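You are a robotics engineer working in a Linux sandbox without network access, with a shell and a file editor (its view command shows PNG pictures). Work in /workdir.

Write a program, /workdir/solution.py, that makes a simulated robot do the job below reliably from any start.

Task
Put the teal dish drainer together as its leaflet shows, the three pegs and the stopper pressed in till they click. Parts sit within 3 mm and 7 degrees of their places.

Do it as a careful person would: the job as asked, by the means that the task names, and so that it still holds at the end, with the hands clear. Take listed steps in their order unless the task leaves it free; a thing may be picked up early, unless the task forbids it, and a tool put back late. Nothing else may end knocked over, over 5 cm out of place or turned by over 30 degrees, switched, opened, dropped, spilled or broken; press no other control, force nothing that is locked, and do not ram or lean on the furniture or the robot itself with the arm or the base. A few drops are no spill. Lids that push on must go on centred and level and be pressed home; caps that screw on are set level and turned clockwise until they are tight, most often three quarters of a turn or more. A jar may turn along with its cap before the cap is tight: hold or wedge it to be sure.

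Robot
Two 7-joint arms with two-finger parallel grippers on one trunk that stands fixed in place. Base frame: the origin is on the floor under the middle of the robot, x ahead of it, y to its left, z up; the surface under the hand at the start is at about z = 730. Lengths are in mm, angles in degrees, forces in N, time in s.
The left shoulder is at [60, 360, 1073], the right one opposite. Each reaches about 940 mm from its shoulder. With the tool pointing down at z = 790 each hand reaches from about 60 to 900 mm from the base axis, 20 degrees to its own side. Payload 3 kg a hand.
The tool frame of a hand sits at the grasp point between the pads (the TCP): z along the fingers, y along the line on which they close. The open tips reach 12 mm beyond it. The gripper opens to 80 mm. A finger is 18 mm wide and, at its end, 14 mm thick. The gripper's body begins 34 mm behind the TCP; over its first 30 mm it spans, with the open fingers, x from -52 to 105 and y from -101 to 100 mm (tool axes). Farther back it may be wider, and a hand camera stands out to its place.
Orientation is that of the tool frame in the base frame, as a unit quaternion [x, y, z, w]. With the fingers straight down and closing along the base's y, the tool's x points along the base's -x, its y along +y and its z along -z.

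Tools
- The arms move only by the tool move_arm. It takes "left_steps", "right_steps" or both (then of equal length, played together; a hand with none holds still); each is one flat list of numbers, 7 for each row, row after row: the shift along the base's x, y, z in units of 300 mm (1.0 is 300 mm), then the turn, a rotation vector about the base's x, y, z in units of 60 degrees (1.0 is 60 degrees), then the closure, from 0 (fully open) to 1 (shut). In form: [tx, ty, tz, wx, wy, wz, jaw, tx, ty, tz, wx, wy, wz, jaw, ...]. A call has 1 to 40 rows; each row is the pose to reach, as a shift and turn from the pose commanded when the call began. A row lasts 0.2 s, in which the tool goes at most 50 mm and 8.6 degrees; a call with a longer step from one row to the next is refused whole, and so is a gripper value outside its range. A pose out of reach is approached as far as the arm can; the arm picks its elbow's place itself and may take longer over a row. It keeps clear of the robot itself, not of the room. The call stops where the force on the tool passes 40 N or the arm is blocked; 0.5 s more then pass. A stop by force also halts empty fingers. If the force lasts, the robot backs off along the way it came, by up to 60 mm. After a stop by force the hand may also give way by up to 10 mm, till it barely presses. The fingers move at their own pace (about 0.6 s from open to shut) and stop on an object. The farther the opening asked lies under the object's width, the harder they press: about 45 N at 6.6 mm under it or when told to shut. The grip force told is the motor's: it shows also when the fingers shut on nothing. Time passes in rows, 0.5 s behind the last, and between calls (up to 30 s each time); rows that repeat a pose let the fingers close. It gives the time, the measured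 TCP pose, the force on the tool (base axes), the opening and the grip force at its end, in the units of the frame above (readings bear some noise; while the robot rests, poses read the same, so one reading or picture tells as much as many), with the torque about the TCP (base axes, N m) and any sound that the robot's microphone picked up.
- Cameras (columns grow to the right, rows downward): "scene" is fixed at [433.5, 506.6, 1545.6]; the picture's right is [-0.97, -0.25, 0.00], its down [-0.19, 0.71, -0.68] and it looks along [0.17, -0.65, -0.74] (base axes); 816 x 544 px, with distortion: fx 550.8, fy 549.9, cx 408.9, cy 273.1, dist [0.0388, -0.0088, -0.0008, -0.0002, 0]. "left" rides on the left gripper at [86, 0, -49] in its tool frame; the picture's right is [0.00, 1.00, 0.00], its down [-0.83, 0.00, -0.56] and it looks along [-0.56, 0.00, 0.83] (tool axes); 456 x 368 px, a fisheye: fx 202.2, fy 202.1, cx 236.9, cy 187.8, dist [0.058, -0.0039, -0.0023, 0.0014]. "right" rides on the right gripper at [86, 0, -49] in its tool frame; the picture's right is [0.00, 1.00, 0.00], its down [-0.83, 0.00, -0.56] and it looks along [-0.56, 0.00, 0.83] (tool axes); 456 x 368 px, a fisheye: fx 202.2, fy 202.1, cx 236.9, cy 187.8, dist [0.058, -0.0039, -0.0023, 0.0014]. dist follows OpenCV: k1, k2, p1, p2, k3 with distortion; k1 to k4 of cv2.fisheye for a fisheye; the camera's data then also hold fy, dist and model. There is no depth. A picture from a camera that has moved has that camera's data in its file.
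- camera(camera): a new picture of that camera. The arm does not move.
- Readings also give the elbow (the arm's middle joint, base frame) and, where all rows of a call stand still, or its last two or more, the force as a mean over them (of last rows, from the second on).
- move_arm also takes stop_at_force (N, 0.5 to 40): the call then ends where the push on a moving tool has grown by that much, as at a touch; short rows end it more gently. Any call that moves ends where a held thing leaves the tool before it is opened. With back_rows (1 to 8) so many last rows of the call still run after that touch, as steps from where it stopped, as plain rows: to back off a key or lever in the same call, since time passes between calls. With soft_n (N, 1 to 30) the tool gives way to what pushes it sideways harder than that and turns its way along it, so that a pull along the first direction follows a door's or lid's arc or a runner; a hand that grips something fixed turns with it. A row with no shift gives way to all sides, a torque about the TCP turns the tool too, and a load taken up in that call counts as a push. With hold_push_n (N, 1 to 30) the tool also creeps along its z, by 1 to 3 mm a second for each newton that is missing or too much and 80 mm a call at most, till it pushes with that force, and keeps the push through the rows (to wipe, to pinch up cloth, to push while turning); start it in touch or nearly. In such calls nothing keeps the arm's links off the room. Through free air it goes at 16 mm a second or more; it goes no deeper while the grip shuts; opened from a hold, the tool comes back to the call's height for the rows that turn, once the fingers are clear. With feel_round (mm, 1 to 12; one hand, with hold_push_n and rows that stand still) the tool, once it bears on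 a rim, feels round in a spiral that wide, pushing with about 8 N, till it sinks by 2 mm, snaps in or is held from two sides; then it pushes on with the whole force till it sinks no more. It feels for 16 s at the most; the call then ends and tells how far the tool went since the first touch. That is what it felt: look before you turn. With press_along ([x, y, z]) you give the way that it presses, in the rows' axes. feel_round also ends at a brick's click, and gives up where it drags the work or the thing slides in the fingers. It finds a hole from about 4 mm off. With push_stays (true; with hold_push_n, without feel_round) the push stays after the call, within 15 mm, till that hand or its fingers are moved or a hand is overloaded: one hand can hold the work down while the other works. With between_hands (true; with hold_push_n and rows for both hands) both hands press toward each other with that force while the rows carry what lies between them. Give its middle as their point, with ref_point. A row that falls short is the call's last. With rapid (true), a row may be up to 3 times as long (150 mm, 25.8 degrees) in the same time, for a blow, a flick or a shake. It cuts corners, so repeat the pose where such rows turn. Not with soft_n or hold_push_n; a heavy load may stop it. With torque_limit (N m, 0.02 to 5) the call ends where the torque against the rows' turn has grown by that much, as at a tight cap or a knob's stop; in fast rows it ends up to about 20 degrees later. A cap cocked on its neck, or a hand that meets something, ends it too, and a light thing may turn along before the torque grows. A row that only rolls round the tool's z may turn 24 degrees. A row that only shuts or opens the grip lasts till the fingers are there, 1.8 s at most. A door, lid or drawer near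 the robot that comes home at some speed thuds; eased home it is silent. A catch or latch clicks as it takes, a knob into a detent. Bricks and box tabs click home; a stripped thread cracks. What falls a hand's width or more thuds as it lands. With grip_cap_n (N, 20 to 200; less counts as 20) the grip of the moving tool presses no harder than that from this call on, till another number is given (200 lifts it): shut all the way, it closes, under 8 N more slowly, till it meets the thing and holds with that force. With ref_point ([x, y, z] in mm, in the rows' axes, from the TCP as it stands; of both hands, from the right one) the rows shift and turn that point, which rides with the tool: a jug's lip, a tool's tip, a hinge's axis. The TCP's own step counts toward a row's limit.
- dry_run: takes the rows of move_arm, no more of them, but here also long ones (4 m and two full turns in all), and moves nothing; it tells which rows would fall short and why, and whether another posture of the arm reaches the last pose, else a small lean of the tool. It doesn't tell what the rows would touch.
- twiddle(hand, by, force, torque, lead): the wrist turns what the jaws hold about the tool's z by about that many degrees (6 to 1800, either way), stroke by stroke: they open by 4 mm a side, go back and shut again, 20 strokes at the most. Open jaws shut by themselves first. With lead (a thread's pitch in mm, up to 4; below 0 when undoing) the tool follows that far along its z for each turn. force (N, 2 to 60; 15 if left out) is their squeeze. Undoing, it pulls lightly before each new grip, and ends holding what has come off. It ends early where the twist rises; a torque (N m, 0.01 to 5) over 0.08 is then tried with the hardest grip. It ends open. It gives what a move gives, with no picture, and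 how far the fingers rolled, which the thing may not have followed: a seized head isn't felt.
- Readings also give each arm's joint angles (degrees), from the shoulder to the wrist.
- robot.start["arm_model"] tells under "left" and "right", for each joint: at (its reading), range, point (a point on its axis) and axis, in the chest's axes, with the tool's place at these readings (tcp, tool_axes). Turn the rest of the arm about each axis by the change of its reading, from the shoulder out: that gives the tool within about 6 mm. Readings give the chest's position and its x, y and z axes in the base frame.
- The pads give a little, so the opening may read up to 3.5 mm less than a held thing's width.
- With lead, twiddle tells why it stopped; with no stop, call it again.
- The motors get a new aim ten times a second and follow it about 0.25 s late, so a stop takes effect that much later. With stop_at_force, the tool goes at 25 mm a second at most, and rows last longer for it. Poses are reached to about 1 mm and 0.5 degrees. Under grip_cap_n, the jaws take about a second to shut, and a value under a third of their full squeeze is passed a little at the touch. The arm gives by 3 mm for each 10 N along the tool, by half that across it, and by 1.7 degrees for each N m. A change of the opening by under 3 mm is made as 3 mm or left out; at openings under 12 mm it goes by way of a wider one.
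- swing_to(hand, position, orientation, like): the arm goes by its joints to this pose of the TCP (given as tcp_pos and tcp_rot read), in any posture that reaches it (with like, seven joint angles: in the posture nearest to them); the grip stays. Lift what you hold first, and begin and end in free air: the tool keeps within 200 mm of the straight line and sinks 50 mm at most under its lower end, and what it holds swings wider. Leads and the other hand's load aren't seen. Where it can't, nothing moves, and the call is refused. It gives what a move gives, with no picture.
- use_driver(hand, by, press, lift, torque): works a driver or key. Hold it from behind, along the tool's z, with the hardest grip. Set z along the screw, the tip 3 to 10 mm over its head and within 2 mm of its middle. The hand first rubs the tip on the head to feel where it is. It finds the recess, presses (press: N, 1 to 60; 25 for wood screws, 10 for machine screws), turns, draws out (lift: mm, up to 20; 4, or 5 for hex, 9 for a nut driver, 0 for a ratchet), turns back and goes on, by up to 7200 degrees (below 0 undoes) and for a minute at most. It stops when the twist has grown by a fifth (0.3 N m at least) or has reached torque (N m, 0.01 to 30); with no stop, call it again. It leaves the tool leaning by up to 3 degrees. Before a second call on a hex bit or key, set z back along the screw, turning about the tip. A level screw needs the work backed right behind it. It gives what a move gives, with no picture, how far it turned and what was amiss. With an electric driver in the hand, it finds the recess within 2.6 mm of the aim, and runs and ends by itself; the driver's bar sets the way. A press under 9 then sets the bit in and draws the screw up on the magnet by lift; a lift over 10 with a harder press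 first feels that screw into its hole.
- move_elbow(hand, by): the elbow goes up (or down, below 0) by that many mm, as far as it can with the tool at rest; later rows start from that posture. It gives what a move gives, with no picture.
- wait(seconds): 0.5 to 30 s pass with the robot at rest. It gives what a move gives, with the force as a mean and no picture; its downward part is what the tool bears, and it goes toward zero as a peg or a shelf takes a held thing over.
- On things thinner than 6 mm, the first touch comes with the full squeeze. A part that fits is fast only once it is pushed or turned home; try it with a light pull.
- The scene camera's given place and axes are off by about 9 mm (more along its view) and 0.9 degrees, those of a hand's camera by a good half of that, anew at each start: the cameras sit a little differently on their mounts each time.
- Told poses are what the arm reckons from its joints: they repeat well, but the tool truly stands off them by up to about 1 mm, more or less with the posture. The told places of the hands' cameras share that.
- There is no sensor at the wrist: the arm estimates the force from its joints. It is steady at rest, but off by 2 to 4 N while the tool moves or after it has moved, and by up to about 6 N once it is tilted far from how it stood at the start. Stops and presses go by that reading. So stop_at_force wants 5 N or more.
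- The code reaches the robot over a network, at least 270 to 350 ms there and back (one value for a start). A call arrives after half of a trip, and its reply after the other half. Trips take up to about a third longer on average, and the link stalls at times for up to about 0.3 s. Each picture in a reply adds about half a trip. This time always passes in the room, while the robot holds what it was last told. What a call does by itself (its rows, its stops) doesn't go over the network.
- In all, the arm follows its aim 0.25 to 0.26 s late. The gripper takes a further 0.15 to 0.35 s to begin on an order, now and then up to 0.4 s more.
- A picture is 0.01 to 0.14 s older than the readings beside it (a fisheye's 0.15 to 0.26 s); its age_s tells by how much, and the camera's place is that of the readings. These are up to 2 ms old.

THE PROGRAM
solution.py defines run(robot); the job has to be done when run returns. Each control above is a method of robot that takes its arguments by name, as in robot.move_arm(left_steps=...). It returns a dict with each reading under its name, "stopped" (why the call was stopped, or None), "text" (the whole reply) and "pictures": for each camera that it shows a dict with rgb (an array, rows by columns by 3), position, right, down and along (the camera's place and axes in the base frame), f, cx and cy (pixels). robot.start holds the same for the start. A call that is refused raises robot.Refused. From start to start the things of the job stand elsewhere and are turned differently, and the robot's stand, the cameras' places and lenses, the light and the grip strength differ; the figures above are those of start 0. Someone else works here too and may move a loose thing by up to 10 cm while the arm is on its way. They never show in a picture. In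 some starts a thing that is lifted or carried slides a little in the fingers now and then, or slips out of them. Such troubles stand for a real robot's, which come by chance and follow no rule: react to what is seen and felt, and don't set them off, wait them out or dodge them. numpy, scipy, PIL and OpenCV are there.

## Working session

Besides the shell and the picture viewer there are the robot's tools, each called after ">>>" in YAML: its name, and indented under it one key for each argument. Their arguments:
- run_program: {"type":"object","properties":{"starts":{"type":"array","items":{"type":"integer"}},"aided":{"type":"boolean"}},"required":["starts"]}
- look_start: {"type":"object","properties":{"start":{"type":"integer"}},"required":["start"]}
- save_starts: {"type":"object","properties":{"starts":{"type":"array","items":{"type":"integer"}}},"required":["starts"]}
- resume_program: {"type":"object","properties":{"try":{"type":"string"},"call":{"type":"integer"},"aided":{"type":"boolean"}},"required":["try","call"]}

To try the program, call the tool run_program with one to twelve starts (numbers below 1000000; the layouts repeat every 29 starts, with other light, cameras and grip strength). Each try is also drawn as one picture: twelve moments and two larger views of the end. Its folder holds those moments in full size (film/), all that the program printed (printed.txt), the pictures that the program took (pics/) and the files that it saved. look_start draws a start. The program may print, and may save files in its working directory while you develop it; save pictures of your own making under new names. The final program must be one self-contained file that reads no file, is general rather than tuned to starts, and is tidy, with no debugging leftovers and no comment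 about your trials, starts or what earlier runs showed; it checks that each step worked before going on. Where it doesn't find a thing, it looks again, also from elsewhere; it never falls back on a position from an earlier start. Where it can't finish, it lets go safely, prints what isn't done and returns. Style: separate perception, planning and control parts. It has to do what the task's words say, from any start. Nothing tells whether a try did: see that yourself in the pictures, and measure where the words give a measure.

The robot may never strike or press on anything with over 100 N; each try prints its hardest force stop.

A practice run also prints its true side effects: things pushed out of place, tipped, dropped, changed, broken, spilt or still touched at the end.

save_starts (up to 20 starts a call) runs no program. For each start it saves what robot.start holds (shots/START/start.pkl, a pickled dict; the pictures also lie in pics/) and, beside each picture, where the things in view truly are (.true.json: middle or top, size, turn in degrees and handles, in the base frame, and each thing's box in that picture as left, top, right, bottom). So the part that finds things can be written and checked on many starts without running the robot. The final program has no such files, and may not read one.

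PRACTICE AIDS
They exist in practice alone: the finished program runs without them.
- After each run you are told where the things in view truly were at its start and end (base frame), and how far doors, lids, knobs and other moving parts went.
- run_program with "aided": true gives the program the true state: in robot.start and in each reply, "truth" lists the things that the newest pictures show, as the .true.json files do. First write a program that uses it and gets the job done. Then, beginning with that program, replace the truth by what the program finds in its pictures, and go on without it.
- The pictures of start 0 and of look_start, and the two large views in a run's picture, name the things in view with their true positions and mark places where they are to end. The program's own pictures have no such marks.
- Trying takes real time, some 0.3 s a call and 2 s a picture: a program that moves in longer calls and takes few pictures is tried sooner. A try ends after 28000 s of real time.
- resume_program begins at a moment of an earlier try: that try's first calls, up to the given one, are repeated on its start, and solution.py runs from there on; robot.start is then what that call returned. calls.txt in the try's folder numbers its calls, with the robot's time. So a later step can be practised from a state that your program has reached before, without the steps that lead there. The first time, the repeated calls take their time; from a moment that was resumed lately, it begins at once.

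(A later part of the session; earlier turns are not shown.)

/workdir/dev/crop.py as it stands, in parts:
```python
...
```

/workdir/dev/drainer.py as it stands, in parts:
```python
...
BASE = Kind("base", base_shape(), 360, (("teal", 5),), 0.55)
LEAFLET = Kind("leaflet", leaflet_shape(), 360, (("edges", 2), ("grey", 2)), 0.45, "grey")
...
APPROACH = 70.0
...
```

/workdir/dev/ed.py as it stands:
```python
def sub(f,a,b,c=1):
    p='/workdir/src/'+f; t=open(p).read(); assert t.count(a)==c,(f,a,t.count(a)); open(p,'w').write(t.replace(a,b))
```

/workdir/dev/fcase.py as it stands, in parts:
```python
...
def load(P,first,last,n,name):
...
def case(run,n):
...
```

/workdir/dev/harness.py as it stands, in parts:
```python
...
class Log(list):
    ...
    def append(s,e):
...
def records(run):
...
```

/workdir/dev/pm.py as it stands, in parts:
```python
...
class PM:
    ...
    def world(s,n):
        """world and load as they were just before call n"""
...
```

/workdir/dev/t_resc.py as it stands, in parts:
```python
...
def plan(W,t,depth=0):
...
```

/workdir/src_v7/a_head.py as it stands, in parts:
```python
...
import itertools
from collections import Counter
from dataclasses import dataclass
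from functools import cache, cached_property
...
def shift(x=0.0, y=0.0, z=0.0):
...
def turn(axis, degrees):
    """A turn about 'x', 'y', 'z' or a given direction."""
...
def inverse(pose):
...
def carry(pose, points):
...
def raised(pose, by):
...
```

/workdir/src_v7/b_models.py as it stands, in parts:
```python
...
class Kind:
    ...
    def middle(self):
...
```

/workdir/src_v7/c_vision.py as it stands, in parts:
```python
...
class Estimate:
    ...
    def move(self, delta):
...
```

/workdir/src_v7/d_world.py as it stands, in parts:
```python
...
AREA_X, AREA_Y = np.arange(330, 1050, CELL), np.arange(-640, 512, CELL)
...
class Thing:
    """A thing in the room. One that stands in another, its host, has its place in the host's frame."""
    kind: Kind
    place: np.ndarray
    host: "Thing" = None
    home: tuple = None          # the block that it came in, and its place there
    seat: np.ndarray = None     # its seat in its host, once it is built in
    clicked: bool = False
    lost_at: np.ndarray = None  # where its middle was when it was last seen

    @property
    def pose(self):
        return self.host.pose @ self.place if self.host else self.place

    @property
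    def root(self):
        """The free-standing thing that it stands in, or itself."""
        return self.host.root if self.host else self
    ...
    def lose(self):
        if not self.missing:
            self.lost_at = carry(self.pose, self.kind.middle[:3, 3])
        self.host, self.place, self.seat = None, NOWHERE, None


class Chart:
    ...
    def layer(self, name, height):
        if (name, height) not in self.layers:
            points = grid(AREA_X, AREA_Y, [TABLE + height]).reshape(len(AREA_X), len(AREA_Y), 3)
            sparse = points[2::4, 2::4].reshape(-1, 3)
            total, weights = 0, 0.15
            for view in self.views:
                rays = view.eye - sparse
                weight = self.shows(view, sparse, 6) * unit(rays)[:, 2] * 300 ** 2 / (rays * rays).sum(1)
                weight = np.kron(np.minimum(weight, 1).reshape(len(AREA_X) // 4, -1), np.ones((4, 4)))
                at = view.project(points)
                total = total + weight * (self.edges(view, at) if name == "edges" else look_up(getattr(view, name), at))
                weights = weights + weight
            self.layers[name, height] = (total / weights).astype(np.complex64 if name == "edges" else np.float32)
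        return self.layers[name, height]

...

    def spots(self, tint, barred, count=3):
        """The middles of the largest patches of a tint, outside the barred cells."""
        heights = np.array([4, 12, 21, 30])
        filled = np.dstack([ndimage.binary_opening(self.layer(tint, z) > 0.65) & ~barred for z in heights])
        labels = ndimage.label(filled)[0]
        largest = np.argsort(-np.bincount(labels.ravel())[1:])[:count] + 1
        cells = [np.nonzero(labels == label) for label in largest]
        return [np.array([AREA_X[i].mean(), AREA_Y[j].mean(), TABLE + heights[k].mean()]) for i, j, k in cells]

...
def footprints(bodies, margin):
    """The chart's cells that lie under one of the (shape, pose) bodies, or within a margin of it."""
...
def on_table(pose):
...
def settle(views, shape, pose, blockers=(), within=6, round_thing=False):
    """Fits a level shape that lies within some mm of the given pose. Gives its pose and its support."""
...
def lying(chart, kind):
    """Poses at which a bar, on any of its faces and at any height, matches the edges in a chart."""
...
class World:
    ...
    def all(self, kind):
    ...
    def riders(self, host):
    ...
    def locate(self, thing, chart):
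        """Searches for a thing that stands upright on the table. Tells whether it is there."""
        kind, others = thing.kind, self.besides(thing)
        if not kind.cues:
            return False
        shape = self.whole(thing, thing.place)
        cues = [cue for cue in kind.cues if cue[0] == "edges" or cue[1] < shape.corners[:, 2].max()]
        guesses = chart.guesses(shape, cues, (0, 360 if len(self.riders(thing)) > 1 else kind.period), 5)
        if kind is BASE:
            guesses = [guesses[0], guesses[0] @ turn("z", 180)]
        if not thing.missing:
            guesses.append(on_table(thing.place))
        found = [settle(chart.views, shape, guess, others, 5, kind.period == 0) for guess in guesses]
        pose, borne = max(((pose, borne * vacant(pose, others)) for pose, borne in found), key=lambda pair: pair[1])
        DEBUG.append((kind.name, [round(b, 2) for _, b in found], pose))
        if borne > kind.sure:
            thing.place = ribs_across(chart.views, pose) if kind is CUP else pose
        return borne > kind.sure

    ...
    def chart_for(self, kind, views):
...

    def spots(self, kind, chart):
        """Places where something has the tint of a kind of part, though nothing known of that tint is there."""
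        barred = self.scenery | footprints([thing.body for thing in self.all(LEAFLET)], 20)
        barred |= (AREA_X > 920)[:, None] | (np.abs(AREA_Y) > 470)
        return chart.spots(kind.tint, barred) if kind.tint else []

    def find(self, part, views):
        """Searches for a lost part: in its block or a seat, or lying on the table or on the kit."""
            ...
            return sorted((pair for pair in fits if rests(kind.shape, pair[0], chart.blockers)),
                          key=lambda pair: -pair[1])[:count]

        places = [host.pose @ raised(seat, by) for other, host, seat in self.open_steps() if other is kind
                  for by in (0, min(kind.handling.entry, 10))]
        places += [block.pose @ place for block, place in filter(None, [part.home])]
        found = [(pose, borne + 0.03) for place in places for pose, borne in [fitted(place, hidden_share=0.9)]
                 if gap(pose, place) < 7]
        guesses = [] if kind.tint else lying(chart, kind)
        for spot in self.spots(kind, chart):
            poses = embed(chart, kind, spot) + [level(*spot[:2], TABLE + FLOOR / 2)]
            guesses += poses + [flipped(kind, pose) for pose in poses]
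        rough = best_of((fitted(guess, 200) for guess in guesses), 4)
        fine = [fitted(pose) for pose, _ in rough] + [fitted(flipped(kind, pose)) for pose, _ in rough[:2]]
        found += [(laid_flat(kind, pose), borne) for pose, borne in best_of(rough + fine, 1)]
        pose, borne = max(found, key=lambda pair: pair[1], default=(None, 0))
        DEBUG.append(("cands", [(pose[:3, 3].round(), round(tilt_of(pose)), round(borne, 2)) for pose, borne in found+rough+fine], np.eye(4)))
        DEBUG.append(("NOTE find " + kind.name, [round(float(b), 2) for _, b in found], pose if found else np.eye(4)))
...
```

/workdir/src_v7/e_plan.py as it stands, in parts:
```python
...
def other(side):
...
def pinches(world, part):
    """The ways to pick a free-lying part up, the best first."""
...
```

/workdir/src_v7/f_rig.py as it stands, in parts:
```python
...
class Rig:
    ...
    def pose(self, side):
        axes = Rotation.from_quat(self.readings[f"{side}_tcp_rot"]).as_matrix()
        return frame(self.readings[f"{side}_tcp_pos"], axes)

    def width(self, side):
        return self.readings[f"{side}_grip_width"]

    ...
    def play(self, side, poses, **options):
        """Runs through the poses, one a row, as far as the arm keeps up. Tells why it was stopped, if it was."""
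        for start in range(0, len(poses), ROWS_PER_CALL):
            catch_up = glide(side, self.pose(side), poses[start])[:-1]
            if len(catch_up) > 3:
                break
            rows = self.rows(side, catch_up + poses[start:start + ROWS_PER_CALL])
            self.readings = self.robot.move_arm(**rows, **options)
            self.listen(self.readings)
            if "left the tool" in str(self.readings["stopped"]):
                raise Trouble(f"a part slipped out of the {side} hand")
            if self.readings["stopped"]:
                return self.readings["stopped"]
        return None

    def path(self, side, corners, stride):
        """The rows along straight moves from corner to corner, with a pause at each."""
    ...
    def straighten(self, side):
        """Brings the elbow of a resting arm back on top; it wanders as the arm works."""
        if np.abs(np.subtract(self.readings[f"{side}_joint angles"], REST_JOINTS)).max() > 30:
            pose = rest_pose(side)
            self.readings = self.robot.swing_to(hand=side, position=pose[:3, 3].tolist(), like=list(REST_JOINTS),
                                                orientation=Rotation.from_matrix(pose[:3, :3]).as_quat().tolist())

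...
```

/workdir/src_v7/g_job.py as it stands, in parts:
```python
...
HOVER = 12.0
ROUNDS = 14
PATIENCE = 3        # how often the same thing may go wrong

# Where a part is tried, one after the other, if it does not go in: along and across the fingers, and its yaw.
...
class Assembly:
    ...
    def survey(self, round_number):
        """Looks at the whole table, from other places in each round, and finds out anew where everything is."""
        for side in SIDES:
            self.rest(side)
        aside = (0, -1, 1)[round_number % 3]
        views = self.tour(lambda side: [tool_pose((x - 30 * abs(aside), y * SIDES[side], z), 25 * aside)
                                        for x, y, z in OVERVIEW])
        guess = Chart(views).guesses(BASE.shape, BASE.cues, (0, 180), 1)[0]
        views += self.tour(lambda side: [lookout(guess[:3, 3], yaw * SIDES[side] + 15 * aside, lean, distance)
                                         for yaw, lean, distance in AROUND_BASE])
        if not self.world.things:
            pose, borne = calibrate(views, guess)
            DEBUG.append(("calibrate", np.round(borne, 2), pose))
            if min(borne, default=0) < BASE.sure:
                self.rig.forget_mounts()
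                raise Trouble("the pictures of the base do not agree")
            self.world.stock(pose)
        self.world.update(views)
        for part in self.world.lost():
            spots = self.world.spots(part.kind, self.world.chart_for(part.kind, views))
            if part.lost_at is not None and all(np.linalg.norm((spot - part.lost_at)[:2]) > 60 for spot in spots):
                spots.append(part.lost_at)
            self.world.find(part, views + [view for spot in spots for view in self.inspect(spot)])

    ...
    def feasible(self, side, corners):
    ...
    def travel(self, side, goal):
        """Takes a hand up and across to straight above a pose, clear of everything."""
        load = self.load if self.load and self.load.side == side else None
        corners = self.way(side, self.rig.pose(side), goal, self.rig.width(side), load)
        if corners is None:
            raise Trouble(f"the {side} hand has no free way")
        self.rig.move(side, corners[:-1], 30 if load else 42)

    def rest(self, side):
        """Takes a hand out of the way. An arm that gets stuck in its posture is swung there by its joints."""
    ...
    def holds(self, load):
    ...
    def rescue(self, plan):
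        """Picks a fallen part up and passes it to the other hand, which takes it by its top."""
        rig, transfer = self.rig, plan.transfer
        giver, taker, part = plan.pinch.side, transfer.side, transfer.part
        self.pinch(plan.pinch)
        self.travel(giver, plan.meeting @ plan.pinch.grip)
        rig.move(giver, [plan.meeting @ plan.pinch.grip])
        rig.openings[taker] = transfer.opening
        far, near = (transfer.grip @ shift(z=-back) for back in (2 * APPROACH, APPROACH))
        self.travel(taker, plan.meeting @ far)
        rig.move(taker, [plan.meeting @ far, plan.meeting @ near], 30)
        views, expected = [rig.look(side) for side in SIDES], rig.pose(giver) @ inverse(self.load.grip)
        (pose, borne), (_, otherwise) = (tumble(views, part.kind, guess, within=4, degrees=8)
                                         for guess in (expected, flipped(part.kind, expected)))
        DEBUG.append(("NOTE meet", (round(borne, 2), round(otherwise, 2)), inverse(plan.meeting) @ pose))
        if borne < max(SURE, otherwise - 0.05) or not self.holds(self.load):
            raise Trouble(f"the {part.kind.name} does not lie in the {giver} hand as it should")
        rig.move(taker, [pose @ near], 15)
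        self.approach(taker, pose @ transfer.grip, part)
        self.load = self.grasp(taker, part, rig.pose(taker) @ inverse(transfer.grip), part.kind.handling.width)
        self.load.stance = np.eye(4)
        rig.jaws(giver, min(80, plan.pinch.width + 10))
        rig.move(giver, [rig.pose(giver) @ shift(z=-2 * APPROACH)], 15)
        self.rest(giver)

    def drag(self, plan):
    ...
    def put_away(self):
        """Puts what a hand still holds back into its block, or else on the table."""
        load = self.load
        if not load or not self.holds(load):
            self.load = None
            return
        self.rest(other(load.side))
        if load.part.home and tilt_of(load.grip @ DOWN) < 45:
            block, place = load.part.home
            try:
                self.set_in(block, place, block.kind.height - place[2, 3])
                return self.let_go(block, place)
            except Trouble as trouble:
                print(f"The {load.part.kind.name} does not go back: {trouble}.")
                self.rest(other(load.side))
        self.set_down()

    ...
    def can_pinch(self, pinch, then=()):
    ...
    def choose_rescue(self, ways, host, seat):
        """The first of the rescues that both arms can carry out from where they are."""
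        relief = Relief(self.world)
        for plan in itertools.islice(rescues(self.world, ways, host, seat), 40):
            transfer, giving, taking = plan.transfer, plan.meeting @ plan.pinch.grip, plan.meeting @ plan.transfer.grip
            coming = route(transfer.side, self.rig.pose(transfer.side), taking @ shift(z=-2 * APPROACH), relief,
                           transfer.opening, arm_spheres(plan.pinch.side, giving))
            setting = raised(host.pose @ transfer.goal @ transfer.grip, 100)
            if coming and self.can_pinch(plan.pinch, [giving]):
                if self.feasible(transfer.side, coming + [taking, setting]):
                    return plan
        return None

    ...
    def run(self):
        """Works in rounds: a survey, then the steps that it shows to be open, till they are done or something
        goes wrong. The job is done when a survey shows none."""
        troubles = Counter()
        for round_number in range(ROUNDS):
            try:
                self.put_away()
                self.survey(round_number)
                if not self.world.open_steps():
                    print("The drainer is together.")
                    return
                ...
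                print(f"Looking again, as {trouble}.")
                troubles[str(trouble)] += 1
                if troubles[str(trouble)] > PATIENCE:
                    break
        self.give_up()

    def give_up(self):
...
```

```bash
cd /workdir && export OMP_NUM_THREADS=1 && cat > dev/joints.py <<'EOF'
import sys; from harness import *
run,a,b=sys.argv[1],int(sys.argv[2]),int(sys.argv[3])
for i,(n,k,o) in enumerate(records('runs/'+run)):
    if a<=i<=b and n=='move_arm' and not isinstance(o,str):
        s=[x for x in k if x.endswith('_steps')]; h=s[0][:-6]; r=np.array(k[s[0]]).reshape(-1,7)
        print(i,h[0],len(r),(r[-1,:3]*300).round().astype(int),(r[-1,3:6]*60).round().astype(int),'->',np.round(o[h+'_tcp_pos']).astype(int),np.round(o[h+'_joint angles']).astype(int),'w',round(o[h+'_grip_width']),o['text'][o['text'].find('short')-20:][:110] if 'short' in o['text'] else '')
EOF
./py dev/joints.py 029_start313 915 931 | sed 's/  */ /g'; echo;  ./py dev/joints.py 029_start315 250 275 | sed 's/  */ /g'
```

```text
915 r 5 [ 0 0 26] [0 0 0] -> [648 71 834] [ 24 50 16 81 -16 51 -56] w 58 
916 r 22 [-64 -29 128] [-25 42 -76] -> [584 42 963] [ 21 55 14 54 18 107 13] w 58 
917 r 18 [-64 -28 37] [ 37 31 -76] -> [ 520 13 1000] [ -2 18 25 130 105 72 0] w 58 
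918 r 2 [0 0 1] [0 0 0] -> [ 520 14 1000] [ -2 18 25 130 105 72 -1] w 58 
919 l 22 [ 48 -153 -34] [-13 -66 -74] -> [ 498 277 1015] [ 72 -57 -83 166 -11 -4 -92] w 80 
920 l 11 [ 22 -69 -15] [-27 -9 -37] -> [ 520 208 1001] [ 90 -91 -99 144 -1 36 -128] w 80 
921 l 6 [ 0 -70 -1] [0 0 0] -> [520 138 999] [ 101 -88 -98 144 8 26 -135] w 80 
924 l 2 [-1 0 0] [0 2 0] -> [ 519 138 1000] [ 101 -88 -98 144 9 26 -133] w 80 
925 l 15 [ 0 -70 0] [0 0 0] -> [ 519 68 1000] [ 112 -91 -98 142 8 16 -134] w 80 
926 l 5 [0 0 0] [0 0 0] -> [ 519 68 1000] [ 112 -91 -98 142 8 16 -134] w 58 
927 r 5 [0 0 0] [0 0 0] -> [ 520 14 1000] [ -2 18 25 130 105 72 -1] w 68 
928 r 11 [ -1 -140 0] [0 0 0] -> [ 519 -127 1000] [-12 13 17 137 92 85 0] w 68 
929 r 22 [ -66 -289 48] [-78 -42 46] -> [ 453 -416 1048] [-17 -23 8 145 5 62 -10] w 68 
930 r 2 [ -3 -14 2] [-2 -4 3] -> [ 450 -430 1051] [-17 -25 7 148 4 58 -13] w 68 
931 l 22 [ 86 1 -57] [48 45 78] -> [570 71 967] [ 164 -15 -134 124 164 8 -206] w 58 s at the shoulder); short by 7.0 mm and 7.0 degrees)
right_tcp_pos: [450.3, -429.8, 1050.5]
right_tcp_rot: [-0

250 l 5 [ 0 0 26] [0 0 0] -> [641 104 790] [ -5 44 28 104 -9 39 -7] w 4 
251 l 22 [-43 -40 150] [ 28 -20 -95] -> [599 64 941] [ -2 21 36 117 -50 45 -59] w 4 
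252 l 19 [-47 -42 46] [ -26 -27 -100] -> [552 23 987] [ -26 47 54 99 -151 -33 -58] w 4 
253 l 2 [0 0 1] [0 0 0] -> [552 22 987] [ -26 47 54 99 -151 -33 -58] w 4 
254 r 13 [210 329 73] [38 40 15] -> [ 660 -101 1123] [ 5 50 10 42 37 122 8] w 24 
255 r 6 [-46 33 -40] [0 0 0] -> [ 614 -68 1083] [ 8 36 9 71 37 107 1] w 24 
258 r 3 [0 8 3] [-4 2 -1] -> [ 614 -60 1086] [ 9 38 9 68 36 110 7] w 24 
259 r 15 [-47 31 -42] [0 0 0] -> [ 567 -29 1044] [12 31 10 84 37 99 3] w 24 
260 r 5 [0 0 0] [0 0 0] -> [ 567 -30 1044] [12 31 10 85 37 99 3] w 6 
261 l 5 [0 0 0] [0 0 0] -> [552 22 987] [ -26 47 54 99 -151 -33 -58] w 16 
262 l 11 [-12 114 81] [0 0 0] -> [ 547 51 1006] [ -35 49 64 101 -164 -33 -48] w 16 s at the shoulder); short by 8.0 mm and 1.0 degrees)
right_tcp_pos: [567.0, -29.2, 1043.8]
right_tcp_rot: [-0.
263 l 22 [-51 200 23] [ 14 32 116] -> [ 523 144 1017] [ -93 0 113 127 -163 -13 16] w 16 s at the shoulder); short by 5.0 mm and 3.0 degrees)
right_tcp_pos: [567.0, -29.8, 1043.8]
right_tcp_rot: [-0.
266 r 17 [-117 -371 -121] [-34 -41 -12] -> [ 450 -400 923] [ -2 -12 -4 157 -2 35 -5] w 6 
267 r 22 [ 0 0 -88] [0 0 0] -> [ 450 -400 835] [ -2 4 -4 157 1 18 -6] w 6 
268 r 10 [ 0 0 -36] [0 0 0] -> [ 451 -401 802] [ -2 11 -3 156 2 12 -8] w 6 
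269 r 8 [0 0 0] [0 0 0] -> [ 451 -401 802] [ -2 11 -3 156 2 13 -8] w 6 
270 r 5 [0 0 0] [0 0 0] -> [ 451 -401 802] [ -2 11 -3 156 2 13 -8] w 12 
271 r 9 [ 0 0 76] [0 0 0] -> [ 450 -400 878] [ -2 -4 -4 158 -1 26 -5] w 12 
272 r 7 [ 0 -30 172] [0 0 0] -> [ 449 -430 1050] [ -4 -26 -6 148 -3 57 -8] w 12 
273 l 5 [0 0 0] [0 0 0] -> [ 450 430 1050] [ -7 -25 -3 148 -2 57 -9] w 80 
274 l 8 [ 40 -250 -80] [ 0 0 25] -> [490 180 970] [ 2 -6 21 141 3 44 46] w 80 
```

```bash
cd /workdir && export OMP_NUM_THREADS=1 && ./py - <<'EOF'
from ed import sub
# progress-based patience
sub('a_head.py','from collections import Counter\n','')
sub('g_job.py','''ROUNDS = 14
PATIENCE = 3        # how often the same thing may go wrong
''','''PATIENCE = 7        # how many rounds in a row may pass without headway
''')
sub('g_job.py','''        troubles = Counter()
        for round_number in range(ROUNDS):
''','''        most_built, last_headway = 0, 0
        for round_number in itertools.count():
''')
sub('g_job.py','''                troubles[str(trouble)] += 1
                if troubles[str(trouble)] > PATIENCE:
                    break
        self.give_up()
''','''            built = sum(thing.seat is not None for thing in self.world.things)
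            if built > most_built:
                most_built, last_headway = built, round_number
            if round_number - last_headway >= PATIENCE:
                return self.give_up()
''')
# postures after a handover
sub('g_job.py','''        rig.move(giver, [rig.pose(giver) @ shift(z=-2 * APPROACH)], 15)
        self.rest(giver)
''','''        rig.move(giver, [rig.pose(giver) @ shift(z=-APPROACH)], 15)
        rig.play(giver, rig.path(giver, [rig.pose(giver) @ shift(z=-APPROACH)], 30))
        self.rest(giver)
        self.rest(taker)
''')
sub('g_job.py','''            setting = raised(host.pose @ transfer.goal @ transfer.grip, 100)
            if coming and self.can_pinch(plan.pinch, [giving]):
                if self.feasible(transfer.side, coming + [taking, setting]):
                    return plan
''','''            setting = host.pose @ transfer.goal @ transfer.grip
            if coming and self.can_pinch(plan.pinch, [giving, giving @ shift(z=-1.5 * APPROACH)]):
                if all(self.feasible(transfer.side, way) for way in (coming + [taking], [raised(setting, 100), setting])):
                    return plan
''')
sub('g_job.py','''        self.rest(other(load.side))
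        if load.part.home and''','''        self.rest(other(load.side))
        self.rest(load.side)
        if load.part.home and''')
# last known pose, free slots, block keeps its way round
sub('d_world.py','''    lost_at: np.ndarray = None  # where its middle was when it was last seen
''','''    last_seen: np.ndarray = None
''')
sub('d_world.py','''            self.lost_at = carry(self.pose, self.kind.middle[:3, 3])
''','''            self.last_seen = self.pose
''')
sub('g_job.py','''            if part.lost_at is not None and all(np.linalg.norm((spot - part.lost_at)[:2]) > 60 for spot in spots):
                spots.append(part.lost_at)
''','''            for pose in part.haunts[:1]:
                if all(np.linalg.norm(spot[:2] - pose[:2, 3]) > 60 for spot in spots):
                    spots.append((pose @ part.kind.middle)[:3, 3])
''')
EOF
cat > /tmp/a.py <<'EOF'
from fcase import *
for n in (586,756,865,977):
    W,V,t,T=case('029_start318',n); t.lose(); ch=W.chart_for(t.kind,V[:18]); 
    tr=[e for e in T if e[0][0]>700]; print(n,len(V),tr,[s.round() for s in W.spots(t.kind,ch)])
    i,j=int((797-330)/2),int((-132+640)/2); print([ch.layer('grey',z)[i-2:i+3,j-2:j+3].mean().round(2) for z in (4,12,21,30,50,70)],W.scenery[i,j])
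EOF
sed -i 's/for pose in part.haunts\[:1\]:/for pose in [] if part.last_seen is None else [part.last_seen]:/' src/g_job.py; python3 build.py; ./py /tmp/a.py 2>&1 | sed 's/np.float32//g; s/array//g'
```

```text
586 36 [((797.0, -133.0, 777.0), 0, -93.0), ((828.0, -74.0, 783.0), 0, -94.0), ((825.0, -119.0, 783.0), 0, -94.0)] [([671.,  87., 751.]), ([669.,  53., 751.]), ([725.,  69., 749.])]
[(0.2), (0.67), (0.91), (0.91), (0.93), (0.92)] False
756 36 [((797.0, -133.0, 777.0), 0, -93.0)] [([668.,  52., 751.]), ([725.,  85., 748.]), ([650., 111., 748.])]
[(0.26), (0.73), (0.91), (0.9), (0.92), (0.92)] False
865 35 [((797.0, -133.0, 777.0), 0, -93.0)] [([673., 115., 749.]), ([690.,  83., 753.]), ([ 797., -133.,  753.])]
[(0.22), (0.7), (0.89), (0.9), (0.92), (0.91)] False
977 36 [((797.0, -133.0, 777.0), 0, -93.0)] [([670.,  87., 751.]), ([669.,  53., 751.]), ([725.,  78., 749.])]
[(0.25), (0.71), (0.9), (0.91), (0.94), (0.93)] False
```

```bash
cd /workdir && export OMP_NUM_THREADS=1 && ./py - <<'EOF'
from ed import sub
sub('d_world.py','''        guesses = chart.guesses(shape, cues, (0, 360 if len(self.riders(thing)) > 1 else kind.period), 5)
        if kind is BASE:
            guesses = [guesses[0], guesses[0] @ turn("z", 180)]
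        if not thing.missing:
            guesses.append(on_table(thing.place))
        found = [settle(chart.views, shape, guess, others, 5, kind.period == 0) for guess in guesses]
''','''        guesses = chart.guesses(shape, cues, (0, 360 if self.riders(thing) else kind.period), 5)
        if kind is BASE:
            guesses = [guesses[0], guesses[0] @ turn("z", 180)]
        found = [settle(chart.views, shape, guess, others, 5, kind.period == 0) for guess in guesses]
        if not thing.missing:
            pose, borne = settle(chart.views, shape, on_table(thing.place), others, 5, kind.period == 0)
            found.append((pose, borne + 0.03))
''')
sub('d_world.py','''    def spots(self, tint, barred, count=3):
        """The middles of the largest patches of a tint, outside the barred cells."""
        heights = np.array([4, 12, 21, 30])
        filled = np.dstack([ndimage.binary_opening(self.layer(tint, z) > 0.65) & ~barred for z in heights])
        labels = ndimage.label(filled)[0]
        largest = np.argsort(-np.bincount(labels.ravel())[1:])[:count] + 1
        cells = [np.nonzero(labels == label) for label in largest]
''','''    def spots(self, tint, weights, count=2):
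        """The middles of the patches of a tint that weigh most, given a weight for each cell."""
        heights = np.array([4, 12, 21, 30])
        filled = np.dstack([ndimage.binary_opening(self.layer(tint, z) > 0.65) & (weights > 0) for z in heights])
        labels = ndimage.label(filled)[0]
        masses = np.bincount(labels.ravel(), np.repeat(weights, len(heights)))[1:]
        cells = [np.nonzero(labels == label) for label in np.argsort(-masses)[:count] + 1]
''')
sub('d_world.py','''    def spots(self, kind, chart):
        """Places where something has the tint of a kind of part, though nothing known of that tint is there."""
        barred = self.scenery | footprints([thing.body for thing in self.all(LEAFLET)], 20)
        barred |= (AREA_X > 920)[:, None] | (np.abs(AREA_Y) > 470)
        return chart.spots(kind.tint, barred) if kind.tint else []
''','''    def spots(self, part, chart):
        """Places where something has the tint of a lost part, though nothing known of that tint is there.
        The base, whose shadows may pass for grey, is searched apart from the table."""
        barred = self.scenery | footprints([thing.body for thing in self.all(LEAFLET)], 20)
        weights = ~barred & (AREA_X < 920)[:, None] & (np.abs(AREA_Y) < 470)
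        if part.last_seen is not None:
            distances = np.hypot(AREA_X[:, None] - part.last_seen[0, 3], AREA_Y - part.last_seen[1, 3])
            weights = weights / (1 + (distances / 120) ** 2)
        in_base = footprints([self.all(BASE)[0].body], 0)
        regions = (~in_base, in_base) if part.kind.tint else ()
        return [spot for region in regions for spot in chart.spots(part.kind.tint, weights * region)]
''')
sub('d_world.py','for spot in self.spots(kind, chart):','for spot in self.spots(part, chart):')
sub('d_world.py','''        guesses = [] if kind.tint else lying(chart, kind)
''','''        guesses = ([] if kind.tint else lying(chart, kind)) + ([] if part.last_seen is None else [part.last_seen])
''')
sub('g_job.py','self.world.spots(part.kind, self.world.chart_for','self.world.spots(part, self.world.chart_for')
sub('g_job.py','''        load = self.load
        if not load or not self.holds(load):
            self.load = None
            return
''','''        load = self.load
        if load and not self.holds(load):
            load.part.last_seen, self.load = self.rig.pose(load.side) @ inverse(load.grip), None
        if not self.load:
            return
''')
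EOF
python3 build.py; grep -n "pm.py\|^\"\"\"" dev/pm.py | head -3; grep "NOTE find" runs/029_start317/dbg.txt | sed 's/  */ /g' | cut -c1-120; MINR=50 T=300 G=.8 ./py dev/crop.py 029_start317 539 -147 744 90 470-541; python3 -c "
import cv2; im=cv2.imread('/workdir/v/pm.png'); cv2.imwrite('/workdir/v/pm.png',im[:300])"
```

```text
1:"""post-mortem: state and views at any call of a recorded run"""
 290 701s NOTE find divider [0.13, 0.71] [520. -48.5 755.9] [ 0.5 0.2 -119.3]
 542 1317s NOTE find peg [0.74] [ 583. -165.5 744.5] [-78.8 -51.7 51.7]
 648 1588s NOTE find peg [0.03, 0.68] [ 583. -165.9 744.5] [-73.2 -57.4 44. ]
 755 1862s NOTE find peg [0.68] [ 582.8 -165.8 744.5] [ 43.4 -89.9 -75.9]
 860 2129s NOTE find peg [0.03, 0.66] [ 582.6 -165.2 744.5] [-116.9 46.9 125.9]
```

View /workdir/v/pm.png

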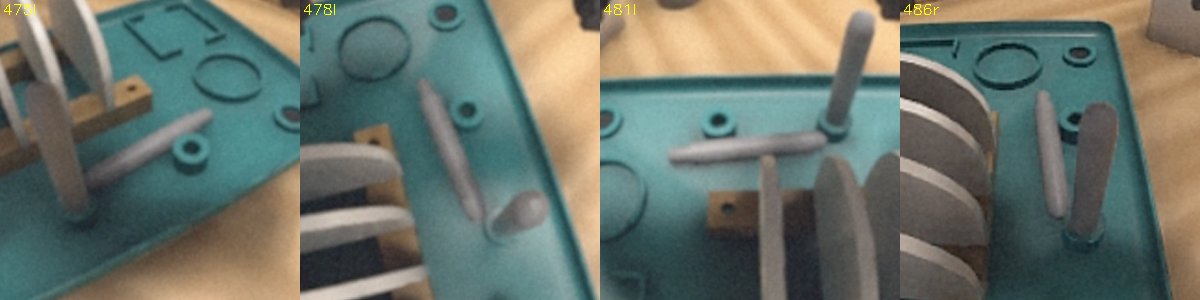

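```bash
cd /workdir && export OMP_NUM_THREADS=1 && cat dev/t_fall.py | head -60; cat > /tmp/a.py <<'EOF'
from fcase import *
import dataclasses
W,V,t,T=case('029_start317',542); t.lose(); drainer.DEBUG=[]; W.find(t,V); B=W.all(BASE)[0]
print(carry(inverse(B.pose)@t.pose,[(0,0,0),(0,0,95)]).round())
for pins in (PEG.pinches,((0,17,'x',14),),((0,7,'x',10),),((0,86,'x',14),)):
    object.__setattr__(PEG,'pinches',pins); w=pinches(W,t); print(pins,len(w),[round(x.cost,1) for x in w[:3]])
EOF
./py /tmp/a.py
```

```text
"""random fallen poses: how often is there a plan?  t_fall.py seed count [kinds]"""
from t_resc import *
import collections
def advance(W,kind,n,rng):
    """builds in everything before the n-th part of this kind; gives that part and its seat"""
    for k,host,seat in W.open_steps():
        free=[p for p in W.all(k) if p.seat is None]; p=free[rng.integers(len(free))]
        if k is kind and (n:=n-1)<0: return p,host.pose@seat
        p.host,p.place,p.seat=host,seat,seat
def fall(W,p,seat,rng):
    k=p.kind; start=p.pose[:3,3].copy(); p.lose(); R=Relief(W)
    for _ in range(500):
        tip={'stopper':[90,90,180,0,60],'rail':[0,90],'brush pot':[90,90,0],'cutlery cup':[90,90,0]}.get(k.name,[90]); tip=rng.choice(tip)
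        at=start+(seat[:3,3]-start)*rng.choice([0,1,rng.random(),rng.random()])+rng.normal(0,45,3)
        pose=level(at[0],at[1],0,rng.uniform(0,360))@resting(k.shape.at(turn('z',90*rng.integers(4)*(k is CUP))),tip)
        pts=carry(pose,k.shape.skin); h=R.grown[1][tuple(R.cells(pts).T)]; z=(h-pts[:,2]).max(); pose=raised(pose,z); pts=carry(pose,k.shape.skin)
        sup=pts[pts[:,2]-h<1.5]; c=pts.mean(0)
        if z>TABLE+30 or len(sup)<1: continue
        if z>TABLE+8 and (len(sup)<4 or cv2.pointPolygonTest(cv2.convexHull(sup[:,:2].astype(np.float32)),tuple(c[:2]),True)<3): continue
        if TABLE+1<z<=TABLE+8 and np.ptp(h)>5 and h.min()<TABLE+1: continue
        p.place=pose; return True
def case(seed,kind):
    rng=np.random.default_rng(seed); W=load_world(f'worlds/{rng.integers(29)}.pkl')
    p,seat=advance(W,kind,rng.integers(len(W.all(kind))),rng); fall(W,p,seat,rng); return W,p
ALL=[STOPPER,RAIL,DIVIDER,PEG,POT,CUP,PARTITION]
if __name__=='__main__':
    for kind in [k for k in ALL if len(sys.argv)<4 or k.name[:3] in sys.argv[3:]]:
        C=collections.Counter(); bad=[]; t0=time.time()
        for seed in range(int(sys.argv[1]),int(sys.argv[1])+int(sys.argv[2])):
            W,p=case(seed,kind); tl=tilt_of(p.pose); t1=time.time(); how=plan(W,p); C[how]+=1; print(seed,how,round(time.time()-t1),end='; ',file=sys.stderr,flush=True)
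            if 'X' in how: bad.append(f'{seed}:{how}/{tl:.0f}')
        print(kind.name,dict(C),*bad,f'{time.time()-t0:.0f}s',flush=True)
[[ 60. -44.  14.]
 [-34. -54.  14.]]
((0, 42, 'x', 14), (0, 24, 'x', 14), (0, 60, 'x', 14), (0, 77, 'x', 14)) 0 []
((0, 17, 'x', 14),) 0 []
((0, 7, 'x', 10),) 20 [np.float64(6.3), np.float64(6.3), np.float64(7.4)]
((0, 86, 'x', 14),) 0 []
```

```bash
cd /workdir && wc -l src/*.py && ls
```

```text
   306 src/a_head.py
   233 src/b_models.py
   228 src/c_vision.py
   546 src/d_world.py
   553 src/e_plan.py
   123 src/f_rig.py
   478 src/g_job.py
  2467 total
build.py
dev
pics
py
runs
shots
sol_026.py
solution.py
src
src_v1
src_v2
src_v3
src_v4
src_v5
src_v6
src_v7
start0
v
worlds
```

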